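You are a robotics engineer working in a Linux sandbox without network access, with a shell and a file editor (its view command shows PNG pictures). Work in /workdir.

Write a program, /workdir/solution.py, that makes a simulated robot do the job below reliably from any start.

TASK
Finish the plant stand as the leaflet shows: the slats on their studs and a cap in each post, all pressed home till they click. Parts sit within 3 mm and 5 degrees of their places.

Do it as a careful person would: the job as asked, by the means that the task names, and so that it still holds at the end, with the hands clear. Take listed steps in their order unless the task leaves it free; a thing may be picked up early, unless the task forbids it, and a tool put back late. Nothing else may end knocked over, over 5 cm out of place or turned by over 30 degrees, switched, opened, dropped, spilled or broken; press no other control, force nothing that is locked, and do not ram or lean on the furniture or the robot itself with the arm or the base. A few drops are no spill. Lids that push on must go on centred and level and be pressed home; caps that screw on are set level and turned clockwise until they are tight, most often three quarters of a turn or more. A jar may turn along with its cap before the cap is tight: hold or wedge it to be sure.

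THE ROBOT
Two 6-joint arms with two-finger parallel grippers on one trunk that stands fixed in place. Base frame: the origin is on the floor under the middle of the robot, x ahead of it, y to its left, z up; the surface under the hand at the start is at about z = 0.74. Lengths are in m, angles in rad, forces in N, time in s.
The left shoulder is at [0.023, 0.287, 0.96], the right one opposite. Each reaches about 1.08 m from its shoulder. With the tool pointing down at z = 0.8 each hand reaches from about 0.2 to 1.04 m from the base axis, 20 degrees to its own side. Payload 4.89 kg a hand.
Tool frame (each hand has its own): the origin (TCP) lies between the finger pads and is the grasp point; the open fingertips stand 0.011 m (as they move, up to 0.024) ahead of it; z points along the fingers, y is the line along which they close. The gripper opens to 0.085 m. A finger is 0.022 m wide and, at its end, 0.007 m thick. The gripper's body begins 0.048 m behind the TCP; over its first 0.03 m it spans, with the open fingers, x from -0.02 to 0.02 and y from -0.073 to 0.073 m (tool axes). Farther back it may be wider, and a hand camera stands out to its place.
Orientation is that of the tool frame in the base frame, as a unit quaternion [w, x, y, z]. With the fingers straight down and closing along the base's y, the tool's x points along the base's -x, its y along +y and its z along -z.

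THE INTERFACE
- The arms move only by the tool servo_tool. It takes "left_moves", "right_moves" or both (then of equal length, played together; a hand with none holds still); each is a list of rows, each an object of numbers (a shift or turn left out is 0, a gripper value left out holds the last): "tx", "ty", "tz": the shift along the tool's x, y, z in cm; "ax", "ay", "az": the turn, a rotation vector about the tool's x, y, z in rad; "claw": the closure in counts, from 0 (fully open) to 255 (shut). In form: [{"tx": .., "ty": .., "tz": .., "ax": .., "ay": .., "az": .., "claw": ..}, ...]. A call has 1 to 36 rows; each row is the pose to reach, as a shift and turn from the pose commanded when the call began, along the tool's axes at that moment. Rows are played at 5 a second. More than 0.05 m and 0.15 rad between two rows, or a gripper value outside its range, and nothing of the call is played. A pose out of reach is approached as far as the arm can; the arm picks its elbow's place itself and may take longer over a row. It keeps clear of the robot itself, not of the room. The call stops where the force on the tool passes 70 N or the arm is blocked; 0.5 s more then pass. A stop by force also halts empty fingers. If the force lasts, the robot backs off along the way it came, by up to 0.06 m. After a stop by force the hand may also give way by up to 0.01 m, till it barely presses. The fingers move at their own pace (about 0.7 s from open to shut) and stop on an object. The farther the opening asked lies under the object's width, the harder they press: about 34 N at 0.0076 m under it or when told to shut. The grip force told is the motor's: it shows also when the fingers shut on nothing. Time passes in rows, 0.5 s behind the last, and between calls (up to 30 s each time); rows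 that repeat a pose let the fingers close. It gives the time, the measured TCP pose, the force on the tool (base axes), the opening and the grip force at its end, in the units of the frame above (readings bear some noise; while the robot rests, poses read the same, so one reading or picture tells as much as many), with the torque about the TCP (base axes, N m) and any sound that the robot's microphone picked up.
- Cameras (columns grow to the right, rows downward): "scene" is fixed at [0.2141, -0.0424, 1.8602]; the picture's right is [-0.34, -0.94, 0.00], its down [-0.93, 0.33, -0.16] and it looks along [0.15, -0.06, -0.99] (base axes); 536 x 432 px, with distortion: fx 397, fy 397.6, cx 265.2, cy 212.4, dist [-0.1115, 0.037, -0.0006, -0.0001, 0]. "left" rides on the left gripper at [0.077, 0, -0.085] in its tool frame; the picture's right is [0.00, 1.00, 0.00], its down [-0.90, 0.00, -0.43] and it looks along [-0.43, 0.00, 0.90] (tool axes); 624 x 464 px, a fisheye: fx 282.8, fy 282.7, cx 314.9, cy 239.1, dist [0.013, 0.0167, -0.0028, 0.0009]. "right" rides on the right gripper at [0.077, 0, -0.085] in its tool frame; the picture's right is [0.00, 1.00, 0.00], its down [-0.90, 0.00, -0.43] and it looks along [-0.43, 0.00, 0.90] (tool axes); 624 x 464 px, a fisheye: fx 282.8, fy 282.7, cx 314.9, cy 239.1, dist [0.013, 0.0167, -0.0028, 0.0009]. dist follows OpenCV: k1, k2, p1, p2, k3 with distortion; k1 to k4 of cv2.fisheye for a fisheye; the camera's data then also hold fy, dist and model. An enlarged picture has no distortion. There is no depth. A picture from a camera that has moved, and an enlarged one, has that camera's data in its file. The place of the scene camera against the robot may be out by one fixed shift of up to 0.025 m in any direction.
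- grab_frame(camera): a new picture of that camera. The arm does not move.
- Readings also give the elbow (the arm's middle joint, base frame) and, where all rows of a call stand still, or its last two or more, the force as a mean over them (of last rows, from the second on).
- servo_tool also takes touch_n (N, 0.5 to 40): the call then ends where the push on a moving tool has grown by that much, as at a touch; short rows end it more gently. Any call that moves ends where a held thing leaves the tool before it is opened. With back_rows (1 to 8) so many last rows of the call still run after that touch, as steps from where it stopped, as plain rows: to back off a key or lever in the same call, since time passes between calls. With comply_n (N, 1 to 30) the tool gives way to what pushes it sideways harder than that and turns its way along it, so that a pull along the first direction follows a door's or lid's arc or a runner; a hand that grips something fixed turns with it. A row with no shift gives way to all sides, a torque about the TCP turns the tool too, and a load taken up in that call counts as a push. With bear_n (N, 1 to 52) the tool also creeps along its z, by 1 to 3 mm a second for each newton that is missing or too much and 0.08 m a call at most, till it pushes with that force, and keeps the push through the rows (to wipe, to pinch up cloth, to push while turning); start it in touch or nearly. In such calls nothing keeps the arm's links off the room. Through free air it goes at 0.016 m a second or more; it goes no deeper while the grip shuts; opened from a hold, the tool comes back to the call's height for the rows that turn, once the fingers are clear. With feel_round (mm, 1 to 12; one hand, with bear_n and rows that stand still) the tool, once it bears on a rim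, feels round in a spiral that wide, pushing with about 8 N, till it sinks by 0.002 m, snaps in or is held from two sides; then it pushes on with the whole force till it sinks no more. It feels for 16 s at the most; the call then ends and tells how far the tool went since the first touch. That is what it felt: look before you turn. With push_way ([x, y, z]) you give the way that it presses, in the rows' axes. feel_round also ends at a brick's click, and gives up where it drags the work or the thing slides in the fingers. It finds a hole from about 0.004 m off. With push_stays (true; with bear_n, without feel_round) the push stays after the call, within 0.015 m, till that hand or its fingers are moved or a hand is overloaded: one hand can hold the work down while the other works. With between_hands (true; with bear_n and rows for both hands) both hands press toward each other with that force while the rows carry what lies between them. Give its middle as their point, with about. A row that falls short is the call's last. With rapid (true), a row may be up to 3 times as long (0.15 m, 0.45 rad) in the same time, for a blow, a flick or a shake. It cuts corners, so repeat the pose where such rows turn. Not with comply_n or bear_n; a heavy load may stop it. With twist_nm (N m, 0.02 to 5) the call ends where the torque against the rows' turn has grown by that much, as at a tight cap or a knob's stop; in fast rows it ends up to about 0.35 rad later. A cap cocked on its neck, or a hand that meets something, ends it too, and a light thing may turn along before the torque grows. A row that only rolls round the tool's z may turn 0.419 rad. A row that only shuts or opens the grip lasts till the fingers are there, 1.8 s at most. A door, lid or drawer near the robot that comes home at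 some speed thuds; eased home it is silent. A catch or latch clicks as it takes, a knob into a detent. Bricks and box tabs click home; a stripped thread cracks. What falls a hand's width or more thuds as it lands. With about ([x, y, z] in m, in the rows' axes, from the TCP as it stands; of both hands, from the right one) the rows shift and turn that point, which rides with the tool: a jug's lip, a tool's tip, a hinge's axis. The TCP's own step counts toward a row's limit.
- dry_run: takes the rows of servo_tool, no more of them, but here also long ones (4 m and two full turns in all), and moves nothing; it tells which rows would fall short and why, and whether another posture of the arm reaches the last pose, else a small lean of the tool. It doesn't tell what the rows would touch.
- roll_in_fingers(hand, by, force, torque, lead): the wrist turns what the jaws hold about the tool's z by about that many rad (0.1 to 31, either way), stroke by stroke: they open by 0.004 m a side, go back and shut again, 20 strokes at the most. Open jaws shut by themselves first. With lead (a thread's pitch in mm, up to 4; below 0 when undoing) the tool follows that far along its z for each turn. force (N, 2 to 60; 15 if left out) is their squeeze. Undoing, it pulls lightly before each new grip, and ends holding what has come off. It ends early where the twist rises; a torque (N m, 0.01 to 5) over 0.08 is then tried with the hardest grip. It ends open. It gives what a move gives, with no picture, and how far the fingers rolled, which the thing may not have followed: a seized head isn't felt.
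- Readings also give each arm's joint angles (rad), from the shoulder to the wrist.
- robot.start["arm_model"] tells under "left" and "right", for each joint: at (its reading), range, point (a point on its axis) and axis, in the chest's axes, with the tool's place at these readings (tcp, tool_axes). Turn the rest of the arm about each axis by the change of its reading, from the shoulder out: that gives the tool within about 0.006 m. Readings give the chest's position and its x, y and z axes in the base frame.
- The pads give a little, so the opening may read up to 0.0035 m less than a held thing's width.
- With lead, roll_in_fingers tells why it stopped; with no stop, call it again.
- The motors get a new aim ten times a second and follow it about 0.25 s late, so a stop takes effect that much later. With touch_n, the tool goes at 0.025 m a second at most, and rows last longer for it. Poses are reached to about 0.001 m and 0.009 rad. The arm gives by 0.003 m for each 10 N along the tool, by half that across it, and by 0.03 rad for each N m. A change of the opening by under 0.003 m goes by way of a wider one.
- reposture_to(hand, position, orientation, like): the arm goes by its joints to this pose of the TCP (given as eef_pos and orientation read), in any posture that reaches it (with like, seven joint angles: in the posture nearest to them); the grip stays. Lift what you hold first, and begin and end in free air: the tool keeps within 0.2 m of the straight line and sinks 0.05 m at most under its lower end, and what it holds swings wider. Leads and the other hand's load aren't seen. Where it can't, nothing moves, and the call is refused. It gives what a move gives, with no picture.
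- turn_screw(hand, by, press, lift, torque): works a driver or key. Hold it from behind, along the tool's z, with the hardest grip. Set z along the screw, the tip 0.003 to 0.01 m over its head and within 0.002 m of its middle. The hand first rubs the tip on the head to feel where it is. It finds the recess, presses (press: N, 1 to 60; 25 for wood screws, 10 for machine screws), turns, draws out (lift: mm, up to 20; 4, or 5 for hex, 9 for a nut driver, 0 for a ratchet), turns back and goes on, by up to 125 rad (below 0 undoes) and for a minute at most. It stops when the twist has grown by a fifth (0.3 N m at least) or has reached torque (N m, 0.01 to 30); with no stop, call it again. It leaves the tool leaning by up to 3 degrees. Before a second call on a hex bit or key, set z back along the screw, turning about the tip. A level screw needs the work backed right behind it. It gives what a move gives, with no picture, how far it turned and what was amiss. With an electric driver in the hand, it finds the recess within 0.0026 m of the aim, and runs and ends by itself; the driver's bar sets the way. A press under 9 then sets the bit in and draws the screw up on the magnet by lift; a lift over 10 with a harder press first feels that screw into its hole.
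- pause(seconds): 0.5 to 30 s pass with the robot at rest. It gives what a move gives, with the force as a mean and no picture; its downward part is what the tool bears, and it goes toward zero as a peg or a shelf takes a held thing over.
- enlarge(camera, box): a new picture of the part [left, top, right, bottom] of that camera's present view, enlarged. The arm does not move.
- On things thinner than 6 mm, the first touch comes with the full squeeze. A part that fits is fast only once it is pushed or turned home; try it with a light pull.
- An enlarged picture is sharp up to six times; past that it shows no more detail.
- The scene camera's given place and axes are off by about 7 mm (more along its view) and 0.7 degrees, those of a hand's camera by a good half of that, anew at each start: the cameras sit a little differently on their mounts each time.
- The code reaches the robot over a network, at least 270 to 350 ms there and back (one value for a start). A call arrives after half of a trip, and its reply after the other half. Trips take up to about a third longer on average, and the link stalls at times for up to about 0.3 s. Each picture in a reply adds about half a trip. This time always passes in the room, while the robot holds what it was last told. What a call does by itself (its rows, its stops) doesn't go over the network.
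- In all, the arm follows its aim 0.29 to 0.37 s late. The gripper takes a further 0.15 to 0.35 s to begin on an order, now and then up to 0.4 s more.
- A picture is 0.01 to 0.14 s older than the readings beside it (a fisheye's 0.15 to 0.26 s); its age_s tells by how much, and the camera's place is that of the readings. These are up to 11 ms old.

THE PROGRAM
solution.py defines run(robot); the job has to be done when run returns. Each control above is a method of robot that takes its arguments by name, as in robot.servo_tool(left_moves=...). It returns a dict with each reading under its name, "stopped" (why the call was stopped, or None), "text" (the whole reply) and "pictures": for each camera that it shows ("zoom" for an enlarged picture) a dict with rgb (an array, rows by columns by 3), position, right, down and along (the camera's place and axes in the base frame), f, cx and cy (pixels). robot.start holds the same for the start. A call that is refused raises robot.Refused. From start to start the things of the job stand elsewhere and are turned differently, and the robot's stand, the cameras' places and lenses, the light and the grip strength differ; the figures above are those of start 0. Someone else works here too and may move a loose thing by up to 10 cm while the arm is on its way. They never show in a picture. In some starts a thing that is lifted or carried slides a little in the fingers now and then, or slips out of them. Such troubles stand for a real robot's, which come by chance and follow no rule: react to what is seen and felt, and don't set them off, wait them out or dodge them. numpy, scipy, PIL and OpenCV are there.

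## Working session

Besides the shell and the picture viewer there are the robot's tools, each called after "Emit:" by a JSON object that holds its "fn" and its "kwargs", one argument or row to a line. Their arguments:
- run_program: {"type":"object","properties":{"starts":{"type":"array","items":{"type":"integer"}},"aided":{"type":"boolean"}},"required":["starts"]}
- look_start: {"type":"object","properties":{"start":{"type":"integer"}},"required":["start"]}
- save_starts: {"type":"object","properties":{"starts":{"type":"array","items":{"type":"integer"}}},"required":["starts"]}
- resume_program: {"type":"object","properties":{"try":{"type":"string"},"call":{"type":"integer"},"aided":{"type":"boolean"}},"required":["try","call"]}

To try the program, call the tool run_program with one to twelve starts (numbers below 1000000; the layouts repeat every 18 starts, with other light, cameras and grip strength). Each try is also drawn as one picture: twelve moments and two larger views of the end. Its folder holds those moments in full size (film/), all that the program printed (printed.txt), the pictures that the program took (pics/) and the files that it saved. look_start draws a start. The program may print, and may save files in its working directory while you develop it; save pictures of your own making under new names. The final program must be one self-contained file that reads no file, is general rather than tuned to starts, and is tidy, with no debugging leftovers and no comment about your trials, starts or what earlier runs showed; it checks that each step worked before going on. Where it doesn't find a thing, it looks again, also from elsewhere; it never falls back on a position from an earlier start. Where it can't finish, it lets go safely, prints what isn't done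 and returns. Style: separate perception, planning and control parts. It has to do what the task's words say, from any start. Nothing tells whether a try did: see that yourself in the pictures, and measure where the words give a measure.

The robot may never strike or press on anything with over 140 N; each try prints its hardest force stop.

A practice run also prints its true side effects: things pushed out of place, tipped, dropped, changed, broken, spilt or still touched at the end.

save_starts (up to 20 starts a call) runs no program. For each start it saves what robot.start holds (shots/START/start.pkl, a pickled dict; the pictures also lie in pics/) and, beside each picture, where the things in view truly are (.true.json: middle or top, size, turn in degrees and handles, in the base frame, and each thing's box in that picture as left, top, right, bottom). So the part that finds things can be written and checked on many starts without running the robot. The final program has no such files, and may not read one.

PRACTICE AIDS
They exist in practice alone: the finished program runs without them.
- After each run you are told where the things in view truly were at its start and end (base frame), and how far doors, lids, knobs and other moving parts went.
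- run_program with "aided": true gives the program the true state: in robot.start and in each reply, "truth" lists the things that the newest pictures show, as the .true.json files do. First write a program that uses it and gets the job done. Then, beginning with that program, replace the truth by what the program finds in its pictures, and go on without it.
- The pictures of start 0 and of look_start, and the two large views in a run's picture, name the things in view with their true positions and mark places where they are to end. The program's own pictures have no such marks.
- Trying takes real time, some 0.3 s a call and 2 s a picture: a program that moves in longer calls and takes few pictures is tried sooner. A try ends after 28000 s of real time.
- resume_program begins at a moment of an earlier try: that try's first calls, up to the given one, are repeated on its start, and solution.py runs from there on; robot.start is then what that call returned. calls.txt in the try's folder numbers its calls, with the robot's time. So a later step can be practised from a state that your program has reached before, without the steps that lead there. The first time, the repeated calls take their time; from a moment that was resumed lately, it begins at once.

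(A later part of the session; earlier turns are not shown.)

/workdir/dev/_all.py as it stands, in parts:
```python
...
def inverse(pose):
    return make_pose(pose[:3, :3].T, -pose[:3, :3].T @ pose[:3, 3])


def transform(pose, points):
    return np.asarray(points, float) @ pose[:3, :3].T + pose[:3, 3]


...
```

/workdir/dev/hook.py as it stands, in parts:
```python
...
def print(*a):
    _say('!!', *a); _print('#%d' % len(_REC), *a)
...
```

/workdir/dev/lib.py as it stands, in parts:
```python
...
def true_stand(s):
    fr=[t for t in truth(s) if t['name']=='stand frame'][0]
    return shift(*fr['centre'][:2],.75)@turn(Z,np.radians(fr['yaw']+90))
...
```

View /tmp/a.png

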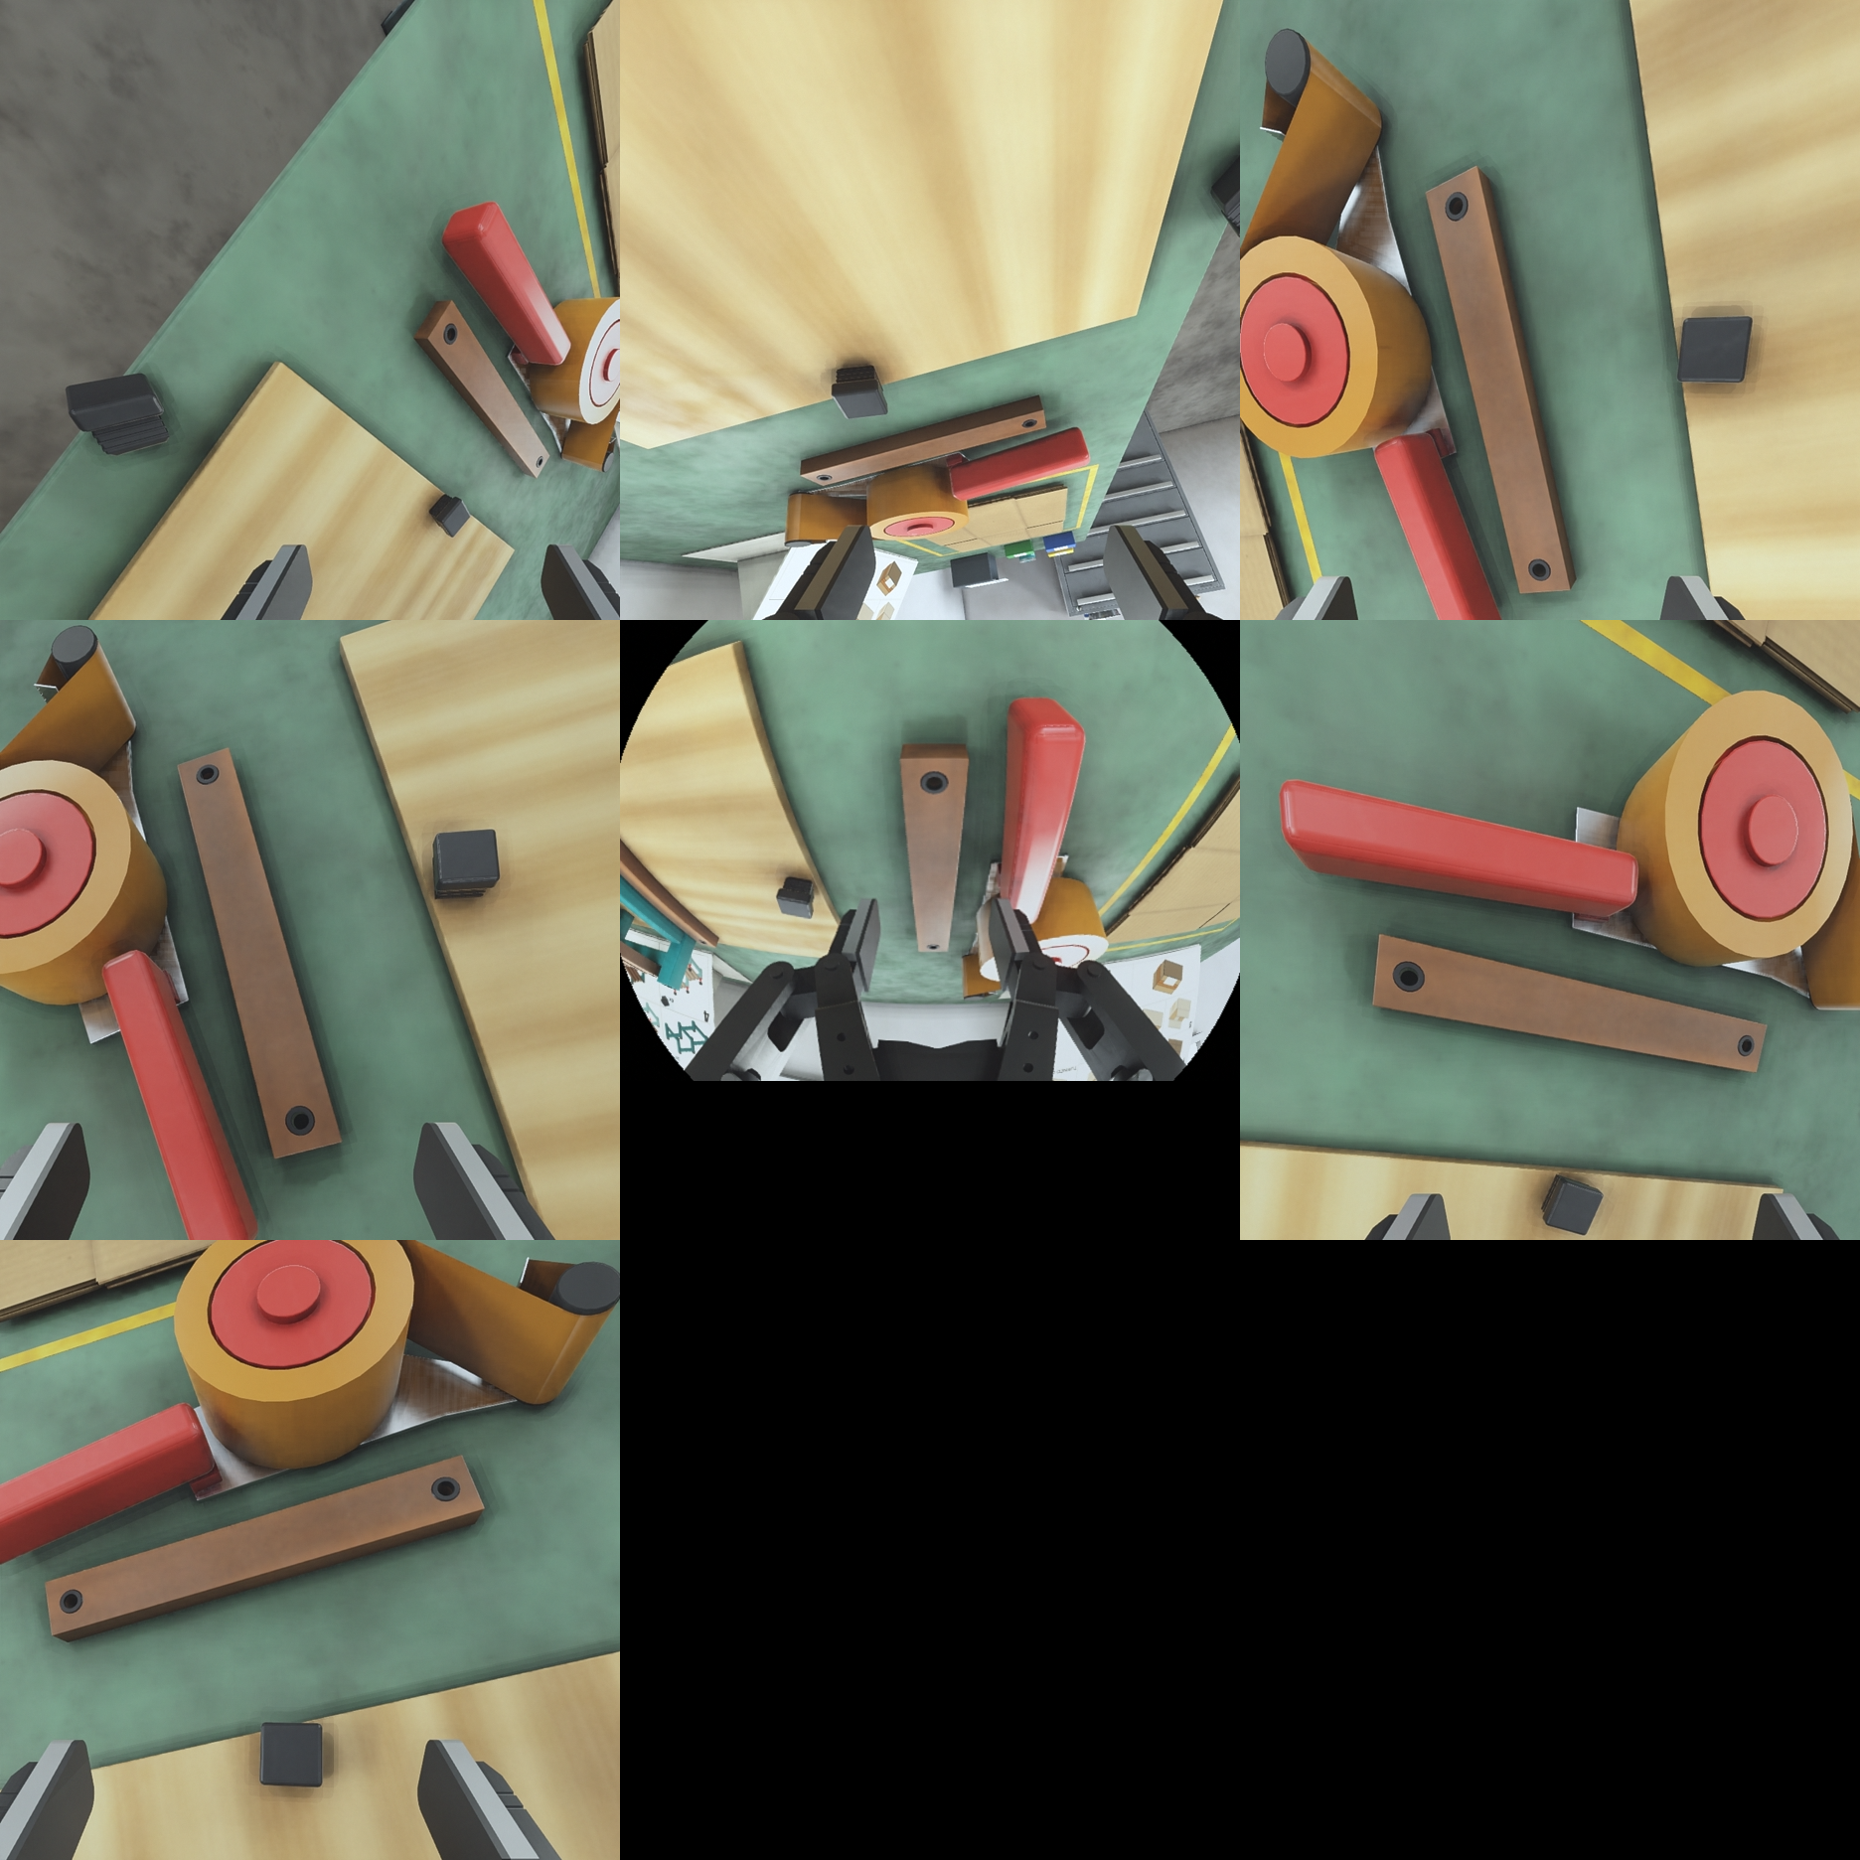

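```bash
cd /workdir; cat > dev/dr.py <<'EOF'
from lib import *
for d in sorted(glob.glob('/workdir/runs/0*/rec.pkl')):
    run=d.split('/')[-2]
    try: start,R,L=pickle.load(open(d,'rb'))
    except Exception as e: continue
    s=int(run.split('start')[1]); st=true_stand(s)
    for n,(name,a,r) in enumerate(R,1):
        if isinstance(r,dict) and name=='servo_tool' and r.get('stopped') and 'touch' not in r['stopped'] and 'push' not in r['stopped']:
            side='left' if 'left_moves' in a else 'right'
            prev=[k for k in range(n-1,0,-1) if R[k-1][0]=='servo_tool' and any(m.get('claw')==255 for m in R[k-1][1].get(side+'_moves',[]))]
            print(run,n,r['stopped'][:60],(transform(inverse(st),r[side+'_eef_pos'])*1000).round(),'calls since grip',n-prev[0] if prev else None,'dt %.1f'%(r['clock']-R[prev[0]-1][2]['clock']) if prev else '')
EOF
python3 dev/dr.py; grep -n -E "@@|!!|plan_transfer|plan_shove|find_fallen|admit" runs/017_start11/log.txt | cut -c1-150 | sed -n '14,200p' | uniq -c -f3 | awk 'NR<=95'
```

```text
010_start0 75 stopped in row 7 (left hand): the force on the tool changed  [-1. 38. 93.] calls since grip 7 dt 15.1
010_start0 81 stopped in row 7 (left hand): the force on the tool changed  [ -1.  37. 104.] calls since grip 2 dt 4.3
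010_start0 101 stopped in row 6 (left hand): the force on the tool changed  [  0. 132.  93.] calls since grip 10 dt 18.4
010_start0 107 stopped in row 7 (left hand): the force on the tool changed  [ -1. 132. 104.] calls since grip 2 dt 4.4
010_start0 127 stopped in row 6 (left hand): the force on the tool changed  [-0. 85. 92.] calls since grip 10 dt 19.1
010_start0 133 stopped in row 7 (left hand): the force on the tool changed  [ -0.  85. 104.] calls since grip 2 dt 4.3
012_start16 76 stopped in row 11 (left hand): the force on the tool changed [ 0. 38. 92.] calls since grip 9 dt 19.3
012_start16 82 stopped in row 7 (left hand): the force on the tool changed  [ -1.  38. 104.] calls since grip 2 dt 4.5
012_start16 102 stopped in row 11 (left hand): the force on the tool changed [  0. 132.  91.] calls since grip 9 dt 19.2
012_start16 108 stopped in row 7 (left hand): the force on the tool changed  [ -0. 132. 104.] calls since grip 2 dt 4.7
012_start16 133 stopped in row 7 (left hand): the force on the tool changed  [  0.  84. 104.] calls since grip 2 dt 4.6
012_start16 134 stopped in row 8 (left hand): the force on the tool changed  [  0.  84. 104.] calls since grip 3 dt 7.2
012_start16 135 stopped in row 11 (left hand): the force on the tool changed [ -0.  84. 104.] calls since grip 4 dt 10.1
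012_start16 140 stopped in row 7 (left hand): the force on the tool changed  [  0.  84. 104.] calls since grip 2 dt 4.6
012_start16 141 stopped in row 8 (left hand): the force on the tool changed  [  0.  84. 104.] calls since grip 3 dt 7.0
012_start16 142 stopped in row 10 (left hand): the force on the tool changed [  0.  84. 104.] calls since grip 4 dt 10.0
012_start16 165 stopped in row 6 (right hand): the force on the tool changed [  0. -38. 152.] calls since grip 10 dt 21.0
012_start16 171 stopped in row 8 (right hand): the force on the tool changed [  0. -38. 164.] calls since grip 2 dt 4.8
012_start16 198 stopped in row 8 (right hand): the force on the tool changed [  -0. -132.  164.] calls since grip 3 dt 6.3
012_start16 218 stopped in row 6 (right hand): the force on the tool changed [  1. -85. 151.] calls since grip 10 dt 21.5
012_start16 225 stopped in row 8 (right hand): the force on the tool changed [ -1. -85. 164.] calls since grip 3 dt 6.1
012_start16 226 stopped in row 8 (right hand): the force on the tool changed [ -1. -85. 164.] calls since grip 4 dt 8.8
012_start16 227 stopped in row 10 (right hand): the force on the tool change [  0. -84. 164.] calls since grip 5 dt 11.6
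012_start16 232 stopped in row 8 (right hand): the force on the tool changed [  1. -85. 164.] calls since grip 2 dt 4.8
012_start16 233 stopped in row 8 (right hand): the force on the tool changed [  1. -85. 164.] calls since grip 3 dt 7.2
012_start16 234 stopped in row 10 (right hand): the force on the tool change [  1. -85. 164.] calls since grip 4 dt 10.1
012_start16 258 stopped in row 7 (left hand): the force on the tool changed  [ 97. 170. 115.] calls since grip 10 dt 22.5
012_start16 264 stopped in row 7 (left hand): the force on the tool changed  [ 96. 169. 120.] calls since grip 2 dt 4.5
012_start16 300 stopped in row 18 (right hand): the force on the tool change [-97. 280.  41.] calls since grip 6 dt 19.4
012_start16 323 stopped in row 17 (right hand): the force on the tool change [-75. 280.  34.] calls since grip 5 dt 16.8
012_start16 348 stopped in row 11 (left hand): the force on the tool changed [-94. 170. 116.] calls since grip 9 dt 18.0
012_start16 349 stopped in row 7 (left hand): the force on the tool changed  [-94. 170. 114.] calls since grip 10 dt 20.2
012_start16 355 stopped in row 7 (left hand): the force on the tool changed  [-94. 170. 120.] calls since grip 2 dt 4.8
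012_start16 377 stopped in row 8 (right hand): the force on the tool changed [ 95.  -1. 182.] calls since grip 9 dt 19.1
012_start16 388 stopped in row 12 (right hand): the force on the tool change [ 95.  -6. 174.] calls since grip 20 dt 38.3
012_start16 389 stopped in row 8 (right hand): the force on the tool changed [ 95.  -5. 173.] calls since grip 21 dt 40.9
012_start16 396 stopped in row 8 (right hand): the force on the tool changed [ 95.   0. 180.] calls since grip 3 dt 6.3
012_start16 416 stopped in row 17 (right hand): the force on the tool change [  39. -301.   24.] calls since grip 4 dt 18.2
012_start16 439 stopped in row 6 (right hand): the force on the tool changed [-92.   0. 172.] calls since grip 10 dt 23.5
012_start16 445 stopped in row 8 (right hand): the force on the tool changed [-95.  -0. 180.] calls since grip 2 dt 4.7
012_start16 468 stopped in row 6 (right hand): the force on the tool changed [  97. -170.  172.] calls since grip 10 dt 21.3
012_start16 474 stopped in row 8 (right hand): the force on the tool changed [  95. -170.  180.] calls since grip 2 dt 4.7
012_start16 496 stopped in row 11 (left hand): the force on the tool changed [ -86. -170.  174.] calls since grip 9 dt 18.7
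012_start16 504 stopped in row 8 (left hand): the force on the tool changed  [ -95. -170.  180.] calls since grip 3 dt 6.1
012_start17 87 stopped in row 7 (left hand): the force on the tool changed  [  0.  37. 104.] calls since grip 2 dt 4.4
012_start17 108 stopped in row 17 (left hand): the force on the tool changed [ -4. 322.  27.] calls since grip 11 dt 28.3
012_start17 127 stopped in row 7 (left hand): the force on the tool changed  [ 28. 132. 107.] calls since grip 9 dt 16.9
012_start17 136 stopped in row 8 (left hand): the force on the tool changed  [ 28. 133. 107.] calls since grip 18 dt 31.6
012_start17 145 stopped in row 7 (left hand): the force on the tool changed  [ 25. 132. 109.] calls since grip 27 dt 46.2
012_start17 154 stopped in row 8 (left hand): the force on the tool changed  [ 28. 133. 107.] calls since grip 36 dt 61.0
012_start17 163 stopped in row 6 (left hand): the force on the tool changed  [ 27. 133. 109.] calls since grip 45 dt 75.5
012_start17 174 stopped in row 17 (left hand): the force on the tool changed [ 22. 241.  31.] calls since grip 56 dt 101.8
012_start17 216 stopped in row 18 (right hand): the force on the tool change [  -4. -239.   26.] calls since grip 30 dt 75.5
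012_start17 249 stopped in row 18 (right hand): the force on the tool change [  -4. -321.   26.] calls since grip 21 dt 52.1
012_start17 291 stopped in row 17 (right hand): the force on the tool change [-164.  201.   26.] calls since grip 30 dt 77.4
012_start17 321 stopped in row 7 (left hand): the force on the tool changed  [ -0. 133. 104.] calls since grip 2 dt 4.4
012_start17 347 stopped in row 7 (left hand): the force on the tool changed  [ -0.  85. 104.] calls since grip 3 dt 5.9
012_start17 348 stopped in row 8 (left hand): the force on the tool changed  [ -0.  85. 104.] calls since grip 4 dt 8.3
012_start17 349 stopped in row 10 (left hand): the force on the tool changed [ -0.  85. 104.] calls since grip 5 dt 11.1
012_start17 354 stopped in row 7 (left hand): the force on the tool changed  [ -2.  85. 104.] calls since grip 2 dt 4.3
012_start17 355 stopped in row 7 (left hand): the force on the tool changed  [ -2.  84. 104.] calls since grip 3 dt 6.7
012_start17 356 stopped in row 10 (left hand): the force on the tool changed [ -2.  84. 104.] calls since grip 4 dt 9.5
012_start17 385 stopped in row 7 (right hand): the force on the tool changed [  1. -38. 163.] calls since grip 16 dt 34.8
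012_start17 401 stopped in row 7 (right hand): the force on the tool changed [ -1. -37. 164.] calls since grip 2 dt 4.5
012_start17 429 stopped in row 7 (right hand): the force on the tool changed [  -0. -134.  164.] calls since grip 3 dt 5.8
012_start17 450 stopped in row 11 (right hand): the force on the tool change [  0. -85. 153.] calls since grip 9 dt 18.0
012_start17 457 stopped in row 7 (right hand): the force on the tool changed [ -0. -85. 164.] calls since grip 2 dt 4.4
012_start17 458 stopped in row 8 (right hand): the force on the tool changed [ -1. -85. 164.] calls since grip 3 dt 7.0
012_start17 459 stopped in row 10 (right hand): the force on the tool change [ -1. -85. 164.] calls since grip 4 dt 9.9
012_start17 464 stopped in row 8 (right hand): the force on the tool changed [  1. -85. 164.] calls since grip 2 dt 4.6
012_start17 465 stopped in row 8 (right hand): the force on the tool changed [  1. -85. 164.] calls since grip 3 dt 7.1
012_start17 466 stopped in row 10 (right hand): the force on the tool change [  1. -85. 164.] calls since grip 4 dt 10.0
012_start17 496 stopped in row 18 (right hand): the force on the tool change [ 75. 276.  32.] calls since grip 5 dt 13.4
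012_start17 521 stopped in row 17 (left hand): the force on the tool changed [ 76. 290.  34.] calls since grip 6 dt 17.6
012_start17 542 stopped in row 8 (left hand): the force on the tool changed  [ 95. 169. 124.] calls since grip 9 dt 16.4
012_start17 551 stopped in row 7 (left hand): the force on the tool changed  [ 96. 170. 124.] calls since grip 18 dt 31.0
012_start17 560 stopped in row 7 (left hand): the force on the tool changed  [ 95. 170. 124.] calls since grip 27 dt 45.7
012_start17 569 stopped in row 7 (left hand): the force on the tool changed  [ 96. 170. 125.] calls since grip 36 dt 60.3
012_start17 578 stopped in row 7 (left hand): the force on the tool changed  [ 95. 172. 125.] calls since grip 45 dt 75.0
012_start17 587 stopped in row 10 (left hand): the force on the tool changed [ 95. 168. 116.] calls since grip 54 dt 90.6
012_start17 595 stopped in row 6 (left hand): the force on the tool changed  [ 95. 169. 120.] calls since grip 3 dt 5.7
012_start17 611 stopped in row 18 (left hand): the force on the tool changed [-76. 280.  33.] calls since grip 5 dt 15.7
012_start17 642 stopped in row 17 (right hand): the force on the tool change [-179.   41.   29.] calls since grip 5 dt 20.7
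012_start17 667 stopped in row 12 (left hand): the force on the tool changed [-92. 170. 114.] calls since grip 11 dt 20.3
012_start17 668 stopped in row 7 (left hand): the force on the tool changed  [-92. 170. 112.] calls since grip 12 dt 22.7
012_start17 674 stopped in row 6 (left hand): the force on the tool changed  [-94. 170. 120.] calls since grip 2 dt 4.3
012_start5 77 stopped in row 6 (left hand): the force on the tool changed  [-0. 38. 93.] calls since grip 10 dt 21.6
012_start5 83 stopped in row 8 (left hand): the force on the tool changed  [  0.  38. 104.] calls since grip 2 dt 4.9
012_start5 103 stopped in row 7 (left hand): the force on the tool changed  [  0. 132.  95.] calls since grip 10 dt 21.5
012_start5 109 stopped in row 8 (left hand): the force on the tool changed  [ -1. 134. 104.] calls since grip 2 dt 4.7
012_start5 135 stopped in row 7 (left hand): the force on the tool changed  [ -1.  85. 104.] calls since grip 2 dt 4.7
012_start5 158 stopped in row 6 (right hand): the force on the tool changed [ -1. -38. 152.] calls since grip 10 dt 21.1
012_start5 165 stopped in row 7 (right hand): the force on the tool changed [ -2. -38. 164.] calls since grip 3 dt 6.3
012_start5 193 stopped in row 8 (right hand): the force on the tool changed [   0. -132.  164.] calls since grip 4 dt 7.9
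012_start5 221 stopped in row 7 (right hand): the force on the tool changed [ -0. -86. 164.] calls since grip 3 dt 6.2
012_start5 245 stopped in row 11 (left hand): the force on the tool changed [ 96. 170. 113.] calls since grip 9 dt 19.9
012_start5 246 stopped in row 6 (left hand): the force on the tool changed  [ 96. 170. 112.] calls since grip 10 dt 22.3
012_start5 252 stopped in row 7 (left hand): the force on the tool changed  [ 95. 170. 120.] calls since grip 2 dt 4.6
012_start5 273 stopped in row 12 (left hand): the force on the tool changed [-95. 166. 114.] calls since grip 9 dt 18.6
012_start5 274 stopped in row 7 (left hand): the force on the tool changed  [-95. 166. 114.] calls since grip 10 dt 21.0
012_start5 280 stopped in row 5 (left hand): the force on the tool changed  [-97. 170. 120.] calls since grip 2 dt 4.4
012_start5 309 stopped in row 8 (left hand): the force on the tool changed  [ 95.   1. 180.] calls since grip 2 dt 4.9
012_start5 333 stopped in row 17 (left hand): the force on the tool changed [-161.  119.   35.] calls since grip 5 dt 18.3
012_start5 350 stopped in row 17 (left hand): the force on the tool changed [-84. 311.  27.] calls since grip 6 dt 23.0
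012_start5 370 stopped in row 8 (left hand): the force on the tool changed  [-95.  -3. 184.] calls since grip 8 dt 16.7
012_start5 379 stopped in row 9 (left hand): the force on the tool changed  [-95.  -6. 178.] calls since grip 17 dt 32.2
012_start5 380 stopped in row 9 (left hand): the force on the tool changed  [-95.  -4. 175.] calls since grip 18 dt 35.0
012_start5 387 stopped in row 8 (left hand): the force on the tool changed  [-95.  -1. 180.] calls since grip 3 dt 6.2
012_start5 407 stopped in row 17 (right hand): the force on the tool change [  76. -304.   26.] calls since grip 7 dt 23.4
012_start5 435 stopped in row 18 (left hand): the force on the tool changed [-164. -276.   33.] calls since grip 7 dt 26.4
012_start5 456 stopped in row 18 (right hand): the force on the tool change [  77. -280.   34.] calls since grip 4 dt 13.1
012_start5 470 stopped in row 17 (right hand): the force on the tool change [  77. -292.   32.] calls since grip 4 dt 13.5
012_start5 498 stopped in row 7 (right hand): the force on the tool changed [  95. -171.  180.] calls since grip 2 dt 4.6
012_start5 511 stopped in row 10 (right hand): the held thing left the tool [ -96. -286.  110.] calls since grip 3 dt 10.6
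012_start5 534 stopped in row 17 (right hand): the force on the tool change [  36. -304.   26.] calls since grip 5 dt 18.3
012_start5 553 stopped in row 18 (right hand): the force on the tool change [ -83. -299.   38.] calls since grip 5 dt 16.0
012_start5 579 stopped in row 6 (right hand): the force on the tool changed [ -95. -171.  173.] calls since grip 10 dt 20.9
012_start5 585 stopped in row 8 (right hand): the force on the tool changed [ -94. -170.  180.] calls since grip 2 dt 4.9
012_start6 79 stopped in row 9 (left hand): the force on the tool changed  [  0.  37. 104.] calls since grip 2 dt 4.8
012_start6 123 stopped in row 9 (left hand): the force on the tool changed  [  3. 132. 104.] calls since grip 3 dt 6.3
012_start6 148 stopped in row 7 (left hand): the force on the tool changed  [ -3.  85. 102.] calls since grip 15 dt 29.4
012_start6 157 stopped in row 10 (left hand): the force on the tool changed [ -5.  85. 101.] calls since grip 24 dt 45.0
012_start6 163 stopped in row 9 (left hand): the force on the tool changed  [  1.  85. 104.] calls since grip 2 dt 4.9
012_start6 178 stopped in row 9 (right hand): the held thing left the tool; [   8. -227.  204.] calls since grip 2 dt 5.0
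012_start6 214 stopped in row 8 (right hand): the force on the tool changed [  1. -37. 164.] calls since grip 2 dt 4.7
< truncated lines 126-333 >
...ight hand): the force on the tool changed [  95. -170.  180.] calls since grip 3 dt 6.2
016_start67 421 stopped in row 8 (right hand): the force on the tool changed [ -94. -169.  180.] calls since grip 2 dt 4.6
016_start68 77 stopped in row 8 (left hand): the force on the tool changed  [  0.  37. 104.] calls since grip 2 dt 4.6
016_start68 105 stopped in row 8 (left hand): the force on the tool changed  [  0. 132. 104.] calls since grip 2 dt 4.6
016_start68 131 stopped in row 8 (left hand): the force on the tool changed  [  0.  84. 104.] calls since grip 2 dt 4.6
016_start68 160 stopped in row 8 (right hand): the force on the tool changed [ -1. -38. 164.] calls since grip 2 dt 4.7
016_start68 187 stopped in row 9 (right hand): the force on the tool changed [  -1. -132.  164.] calls since grip 2 dt 4.8
016_start68 212 stopped in row 9 (right hand): the force on the tool changed [ -1. -83. 164.] calls since grip 2 dt 4.7
016_start68 245 stopped in row 12 (left hand): the force on the tool changed [102. 170. 114.] calls since grip 9 dt 18.4
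016_start68 253 stopped in row 8 (left hand): the force on the tool changed  [ 97. 171. 120.] calls since grip 3 dt 6.1
016_start68 274 stopped in row 12 (left hand): the force on the tool changed [-95. 161. 115.] calls since grip 9 dt 18.8
016_start68 275 stopped in row 7 (left hand): the force on the tool changed  [-95. 161. 114.] calls since grip 10 dt 21.1
016_start68 281 stopped in row 8 (left hand): the force on the tool changed  [-95. 170. 120.] calls since grip 2 dt 4.7
016_start68 310 stopped in row 9 (left hand): the force on the tool changed  [ 96.   0. 180.] calls since grip 2 dt 4.8
016_start68 338 stopped in row 7 (left hand): the force on the tool changed  [-95.  -0. 180.] calls since grip 2 dt 4.6
016_start68 358 stopped in row 11 (right hand): the force on the tool change [  94. -170.  174.] calls since grip 9 dt 18.2
016_start68 359 stopped in row 6 (right hand): the force on the tool changed [  94. -170.  173.] calls since grip 10 dt 20.2
016_start68 365 stopped in row 9 (right hand): the force on the tool changed [  94. -171.  180.] calls since grip 2 dt 4.8
016_start68 398 stopped in row 7 (left hand): the force on the tool changed  [ -95. -171.  173.] calls since grip 11 dt 25.0
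016_start68 405 stopped in row 8 (left hand): the force on the tool changed  [ -96. -171.  180.] calls since grip 3 dt 6.1
017_start1 94 stopped in row 9 (left hand): the force on the tool changed  [123. 205.  32.] calls since grip 2 dt 6.7
017_start1 136 stopped in row 18 (left hand): the force on the tool changed [ 26. 298.  35.] calls since grip 7 dt 22.3
017_start1 166 stopped in row 9 (left hand): the force on the tool changed  [ -2.  37. 104.] calls since grip 4 dt 7.4
017_start1 193 stopped in row 9 (left hand): the force on the tool changed  [ -0. 133. 104.] calls since grip 2 dt 4.7
017_start1 208 stopped in row 6 (left hand): the force on the tool changed  [113. 205.  34.] calls since grip 5 dt 10.0
017_start1 238 stopped in row 11 (right hand): the force on the tool change [  6.  84. 106.] calls since grip 2 dt 5.1
017_start1 263 stopped in row 11 (right hand): the force on the tool change [  0. -37. 164.] calls since grip 2 dt 5.2
017_start1 301 stopped in row 5 (left hand): the force on the tool changed  [112. 207.  32.] calls since grip 3 dt 7.1
017_start1 329 stopped in row 10 (right hand): the force on the tool change [   0. -132.  164.] calls since grip 2 dt 5.0
017_start1 344 stopped in row 6 (left hand): the force on the tool changed  [104. 209.  32.] calls since grip 2 dt 6.0
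017_start1 368 stopped in row 17 (right hand): the force on the tool change [-114. -281.   29.] calls since grip 7 dt 21.6
017_start1 479 stopped in row 10 (right hand): the force on the tool change [  0. -85. 164.] calls since grip 2 dt 4.9
017_start1 521 stopped in row 18 (left hand): the force on the tool changed [ 77. 300.  26.] calls since grip 5 dt 15.7
017_start1 538 stopped in row 17 (left hand): the force on the tool changed [ 78. 300.  28.] calls since grip 4 dt 12.9
017_start1 570 stopped in row 10 (left hand): the force on the tool changed [104. 172. 121.] calls since grip 2 dt 5.0
017_start1 590 stopped in row 5 (left hand): the force on the tool changed  [-95. 171. 114.] calls since grip 10 dt 19.8
017_start1 598 stopped in row 9 (left hand): the force on the tool changed  [-96. 170. 120.] calls since grip 4 dt 7.4
017_start1 628 stopped in row 11 (right hand): the force on the tool change [ 95.   0. 182.] calls since grip 2 dt 5.3
017_start1 671 stopped in row 17 (left hand): the force on the tool changed [-185.  117.   27.] calls since grip 5 dt 15.4
017_start1 692 stopped in row 17 (right hand): the force on the tool change [-162. -261.   23.] calls since grip 6 dt 22.7
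017_start1 720 stopped in row 10 (right hand): the force on the tool change [-95.  -0. 180.] calls since grip 3 dt 6.3
017_start1 752 stopped in row 11 (right hand): the force on the tool change [ 101. -170.  182.] calls since grip 4 dt 7.9
017_start1 780 stopped in row 11 (left hand): the force on the tool changed [-100. -170.  176.] calls since grip 10 dt 21.6
017_start1 787 stopped in row 11 (left hand): the force on the tool changed [ -91. -171.  182.] calls since grip 2 dt 5.2
017_start11 139 stopped in row 9 (right hand): the force on the tool changed [ -1.  38. 104.] calls since grip 2 dt 4.9
017_start11 167 stopped in row 10 (left hand): the force on the tool changed [  1. 133. 104.] calls since grip 2 dt 5.1
017_start11 193 stopped in row 10 (right hand): the force on the tool change [ -0.  85. 104.] calls since grip 2 dt 5.0
017_start11 202 stopped in row 13 (right hand): the force on the tool change [  11. -245.   35.] calls since grip 11 dt 27.4
017_start11 230 stopped in row 9 (right hand): the force on the tool changed [  0. -37. 164.] calls since grip 3 dt 6.2
017_start11 257 stopped in row 9 (right hand): the force on the tool changed [   0. -132.  164.] calls since grip 2 dt 4.8
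017_start11 335 stopped in row 11 (left hand): the force on the tool changed [ 93. 170. 122.] calls since grip 2 dt 5.2
017_start11 362 stopped in row 9 (left hand): the force on the tool changed  [-93. 170. 120.] calls since grip 3 dt 6.3
017_start11 479 stopped in row 10 (right hand): the force on the tool change [ 96.   0. 180.] calls since grip 2 dt 5.0
017_start11 522 stopped in row 9 (right hand): the force on the tool changed [-94.   1. 180.] calls since grip 2 dt 4.9
017_start11 538 stopped in row 18 (left hand): the force on the tool changed [  64. -280.   32.] calls since grip 4 dt 14.8
017_start11 563 stopped in row 9 (right hand): the force on the tool changed [ 105. -166.  180.] calls since grip 2 dt 4.8
017_start6 138 stopped in row 9 (right hand): the force on the tool changed [ -1.  38. 104.] calls since grip 2 dt 5.0
017_start6 177 stopped in row 10 (right hand): the force on the tool change [ -0. 132. 104.] calls since grip 2 dt 5.0
017_start6 204 stopped in row 10 (right hand): the force on the tool change [  0.  85. 104.] calls since grip 2 dt 5.0
017_start6 231 stopped in row 9 (left hand): the force on the tool changed  [ -1. -37. 164.] calls since grip 3 dt 6.3
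017_start6 254 stopped in row 15 (left hand): the force on the tool changed [-63. 496.  22.] calls since grip 26 dt 76.4
017_start6 263 stopped in row 15 (left hand): the force on the tool changed [-65. 496.  22.] calls since grip 35 dt 100.3
017_start6 278 stopped in row 15 (left hand): the force on the tool changed [-64. 495.  22.] calls since grip 50 dt 145.1
017_start6 293 stopped in row 15 (left hand): the force on the tool changed [-64. 495.  21.] calls since grip 65 dt 188.9
017_start6 307 stopped in row 15 (left hand): the force on the tool changed [-64. 496.  21.] calls since grip 79 dt 230.7
017_start6 321 stopped in row 15 (left hand): the force on the tool changed [-64. 495.  21.] calls since grip 93 dt 271.8
017_start6 330 stopped in row 15 (left hand): the force on the tool changed [-64. 495.  20.] calls since grip 102 dt 295.5
017_start6 344 stopped in row 15 (left hand): the force on the tool changed [-65. 495.  20.] calls since grip 116 dt 338.3
017_start6 473 stopped in row 10 (right hand): the force on the tool change [ 95. 176. 122.] calls since grip 2 dt 5.2
017_start6 491 stopped in row 18 (left hand): the force on the tool changed [-97. 279.  34.] calls since grip 5 dt 15.1
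017_start6 520 stopped in row 9 (left hand): the force on the tool changed  [-95. 171. 120.] calls since grip 3 dt 6.4
017_start6 540 stopped in row 17 (right hand): the force on the tool change [  56. -281.   36.] calls since grip 5 dt 17.0
017_start6 647 stopped in row 9 (right hand): the force on the tool changed [ 95.   0. 180.] calls since grip 2 dt 4.8
017_start6 676 stopped in row 9 (right hand): the force on the tool changed [-95.   1. 180.] calls since grip 2 dt 4.8
      1 50:@@ TEST push cap [523.4 -83.7 766.9] [ 0.7 -0.7  0. ] 0.04411648634813713 2
      1 60:#88 plan_transfer === low slat 1 None (7s)
      1 61:#88 plan_shove None 
      1 62:!! low slat 1: there is no way to take that slat
      1 71:#95 plan_transfer === low slat 1 left seat lean12/12 open52 cost1.41 
      1 76:@@ TEST drop low slat 1 [-5.2 12.6 12.3]
      1 77:!! low slat 1: the slat has left the fingers
      1 89:#116 admit slat [735.4 -44.8 798.7] ag0.81 True err[ 1.4 -0.8 -1.3] yaw124/-144 tilt23/23 
      1 90:#116 find_fallen slat [728.4 -45.9 789.6] +1 (3s)
      1 97:#121 plan_transfer === low slat 1 right seat lean23/0 open52 cost0.59 
      1 116:#147 plan_transfer === low slat 2 left seat lean18/18 open52 cost1.73 
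      1 134:#175 admit slat [ 556.3 -280.8  756.9] ag0.99 True err[ 1.3 -1.8 -0.1] yaw-45/-135 tilt0/0 
      1 136:#175 plan_transfer === low slat 3 right seat lean0/0 open52 cost0.20 
      1 154:#198 plan_transfer === high slat 1 right seat lean0/0 open52 cost0.03 
      1 156:!! high slat 1: the fingers met something on their way to the slat
      1 161:#208 admit slat [ 487.7 -281.5  757.1] ag0.76 True err[-0.3 -0.5  0.1] yaw-43/-134 tilt0/0 
      1 163:#208 plan_transfer === high slat 1 right seat lean27/0 open52 cost0.93 
      1 182:#236 plan_transfer === high slat 2 right seat lean0/0 open52 cost0.06 
      1 199:#266 plan_transfer === high slat 3 None (6s)
      1 200:#266 plan_shove None 
      1 201:!! high slat 3: there is no way to take that slat
      1 206:#270 plan_transfer === high slat 3 None (6s)
      1 207:#270 plan_shove None 
      1 208:!! high slat 3: there is no way to take that slat
      1 213:#274 plan_transfer === high slat 3 None (6s)
      1 214:#274 plan_shove None 
      1 215:!! high slat 3: there is no way to take that slat
      1 220:#278 plan_transfer === high slat 3 None (5s)
      1 221:#278 plan_shove None 
      1 222:!! high slat 3: there is no way to take that slat
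      1 227:#282 plan_transfer === high slat 3 None (5s)
      1 228:#282 plan_shove None 
      1 229:!! high slat 3: there is no way to take that slat
      1 234:#286 plan_transfer === high slat 3 None (5s)
      1 235:#286 plan_shove None 
      1 236:!! high slat 3: there is no way to take that slat
      1 241:#290 plan_transfer === high slat 3 None (5s)
      1 242:#290 plan_shove None 
      1 243:!! high slat 3: there is no way to take that slat
      1 249:#294 plan_transfer === high slat 3 None (5s)
      1 250:#294 plan_shove None 
      1 251:!! high slat 3: there is no way to take that slat
      1 256:#298 plan_transfer === high slat 3 None (5s)
      1 257:#298 plan_shove None 
      1 258:!! high slat 3: there is no way to take that slat
      1 263:#302 plan_transfer === high slat 3 None (5s)
      1 264:#302 plan_shove None 
      1 265:!! high slat 3: there is no way to take that slat
      1 270:#306 plan_transfer === high slat 3 None (6s)
      1 271:#306 plan_shove None 
      1 272:!! high slat 3: there is no way to take that slat
      1 277:#310 plan_transfer === high slat 3 None (5s)
      1 278:#310 plan_shove None 
      1 279:!! high slat 3: there is no way to take that slat
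      1 284:#316 plan_transfer === cap 1 left seat lean30/30 open47 cost3.72 
      1 300:#341 plan_transfer === cap 2 left seat lean0/0 open47 cost0.37 
      1 317:#370 plan_transfer === cap 3 right seat lean30/30 open47 cost3.88 
      1 321:@@ TEST drop cap 3 [28.1 -8.8 10.3]
      1 323:!! cap 3: the cap has left the fingers
      1 335:#391 find_fallen cap [ 787.9 -145.3  789.6] +0 (13s)
      1 364:#441 admit cap [1045.5  154.8  917.1] ag0.59 True err[135.5 194.5  83.1] yaw-149/135 tilt99/0 
      1 365:#441 find_fallen cap [917.4 298.8 789.6] +1 (3s)
      1 375:#455 plan_transfer === cap 3 right seat lean6/6 open47 cost1.11 
      1 392:#486 plan_transfer === cap 4 right stage[606.2  15.9] lean41/36 open47 cost2.16 (5s)
      1 401:#500 plan_transfer === cap 4 right seat lean6/6 open47 cost1.24 
      1 417:#527 plan_transfer === cap 5 left stage[ 578.  -351.8] lean35/42 open47 cost3.22 
      1 428:#546 plan_transfer === cap 5 right seat lean0/0 open47 cost0.13 
      1 442:#569 admit slat [869.4  35.7 757.3] ag0.83 True err[-0.6 -0.3  0.3] yaw-45/-135 tilt0/0 
      1 459:#614 admit cap [1050.5  132.9  912.8] ag0.67 True err[135.7 181.3  75. ] yaw-59/137 tilt65/0 
      1 460:#614 find_fallen cap [917.4 298.8 789.6] +1 (3s)
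      1 478:#659 admit cap [ 877.8 -199.   767.1] ag0.00 True err[ 16.8 -20.    9.6] yaw0/96 tilt0/0 
      1 508:#725 admit cap [1044.2  154.5  919.2] ag0.57 True err[134.4 194.5  89.1] yaw-93/137 tilt139/0 
      1 509:#725 find_fallen cap [917.4 298.8 789.6] +1 (3s)
      1 532:#784 admit cap [1045.2  146.7  908.6] ag0.68 True err[134.6 193.   79.7] yaw176/137 tilt158/0 
      1 533:#784 find_fallen cap [917.4 298.8 789.6] +1 (3s)
      1 549:#829 admit cap [ 877.8 -199.   767.1] ag0.00 True err[ 16.8 -20.    9.6] yaw0/96 tilt0/0 
      1 579:#895 admit cap [1046.9  150.5  924.2] ag0.56 True err[136.9 189.2  92.9] yaw-103/137 tilt124/0 
      1 580:#895 find_fallen cap [917.4 298.8 789.6] +1 (4s)
      2 597:#940 admit cap [ 877.8 -199.   767.1] ag0.00 True err[ 16.8 -20.    9.6] yaw0/96 tilt0/0 
      1 651:#1058 admit cap [1049.4  138.5  915.6] ag0.65 True err[134.5 186.7  77.5] yaw-70/137 tilt61/0 
      1 652:#1058 find_fallen cap [917.4 298.8 789.6] +1 (3s)
      1 670:#1103 admit cap [ 879.2 -200.4  767.1] ag0.00 True err[ 18.2 -21.4   9.6] yaw0/96 tilt0/0 
      1 681:#1125 admit slat [869.2  35.5 757.1] ag0.88 True err[-0.8 -0.5  0.1] yaw-45/-135 tilt0/0 
      1 688:#1145 admit cap [ 749.8 -365.9  762.9] ag0.58 True err[  68.7  -70.1 -133.6] yaw-50/136 tilt77/0 
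      1 722:#1206 admit cap [1043.8  155.8  912.6] ag0.65 True err[133.4 201.2  83.9] yaw-180/137 tilt166/0 
      1 723:#1206 find_fallen cap [917.4 298.8 789.6] +1 (4s)
      1 729:!! Not mounted: high slat 3, cap 6
```

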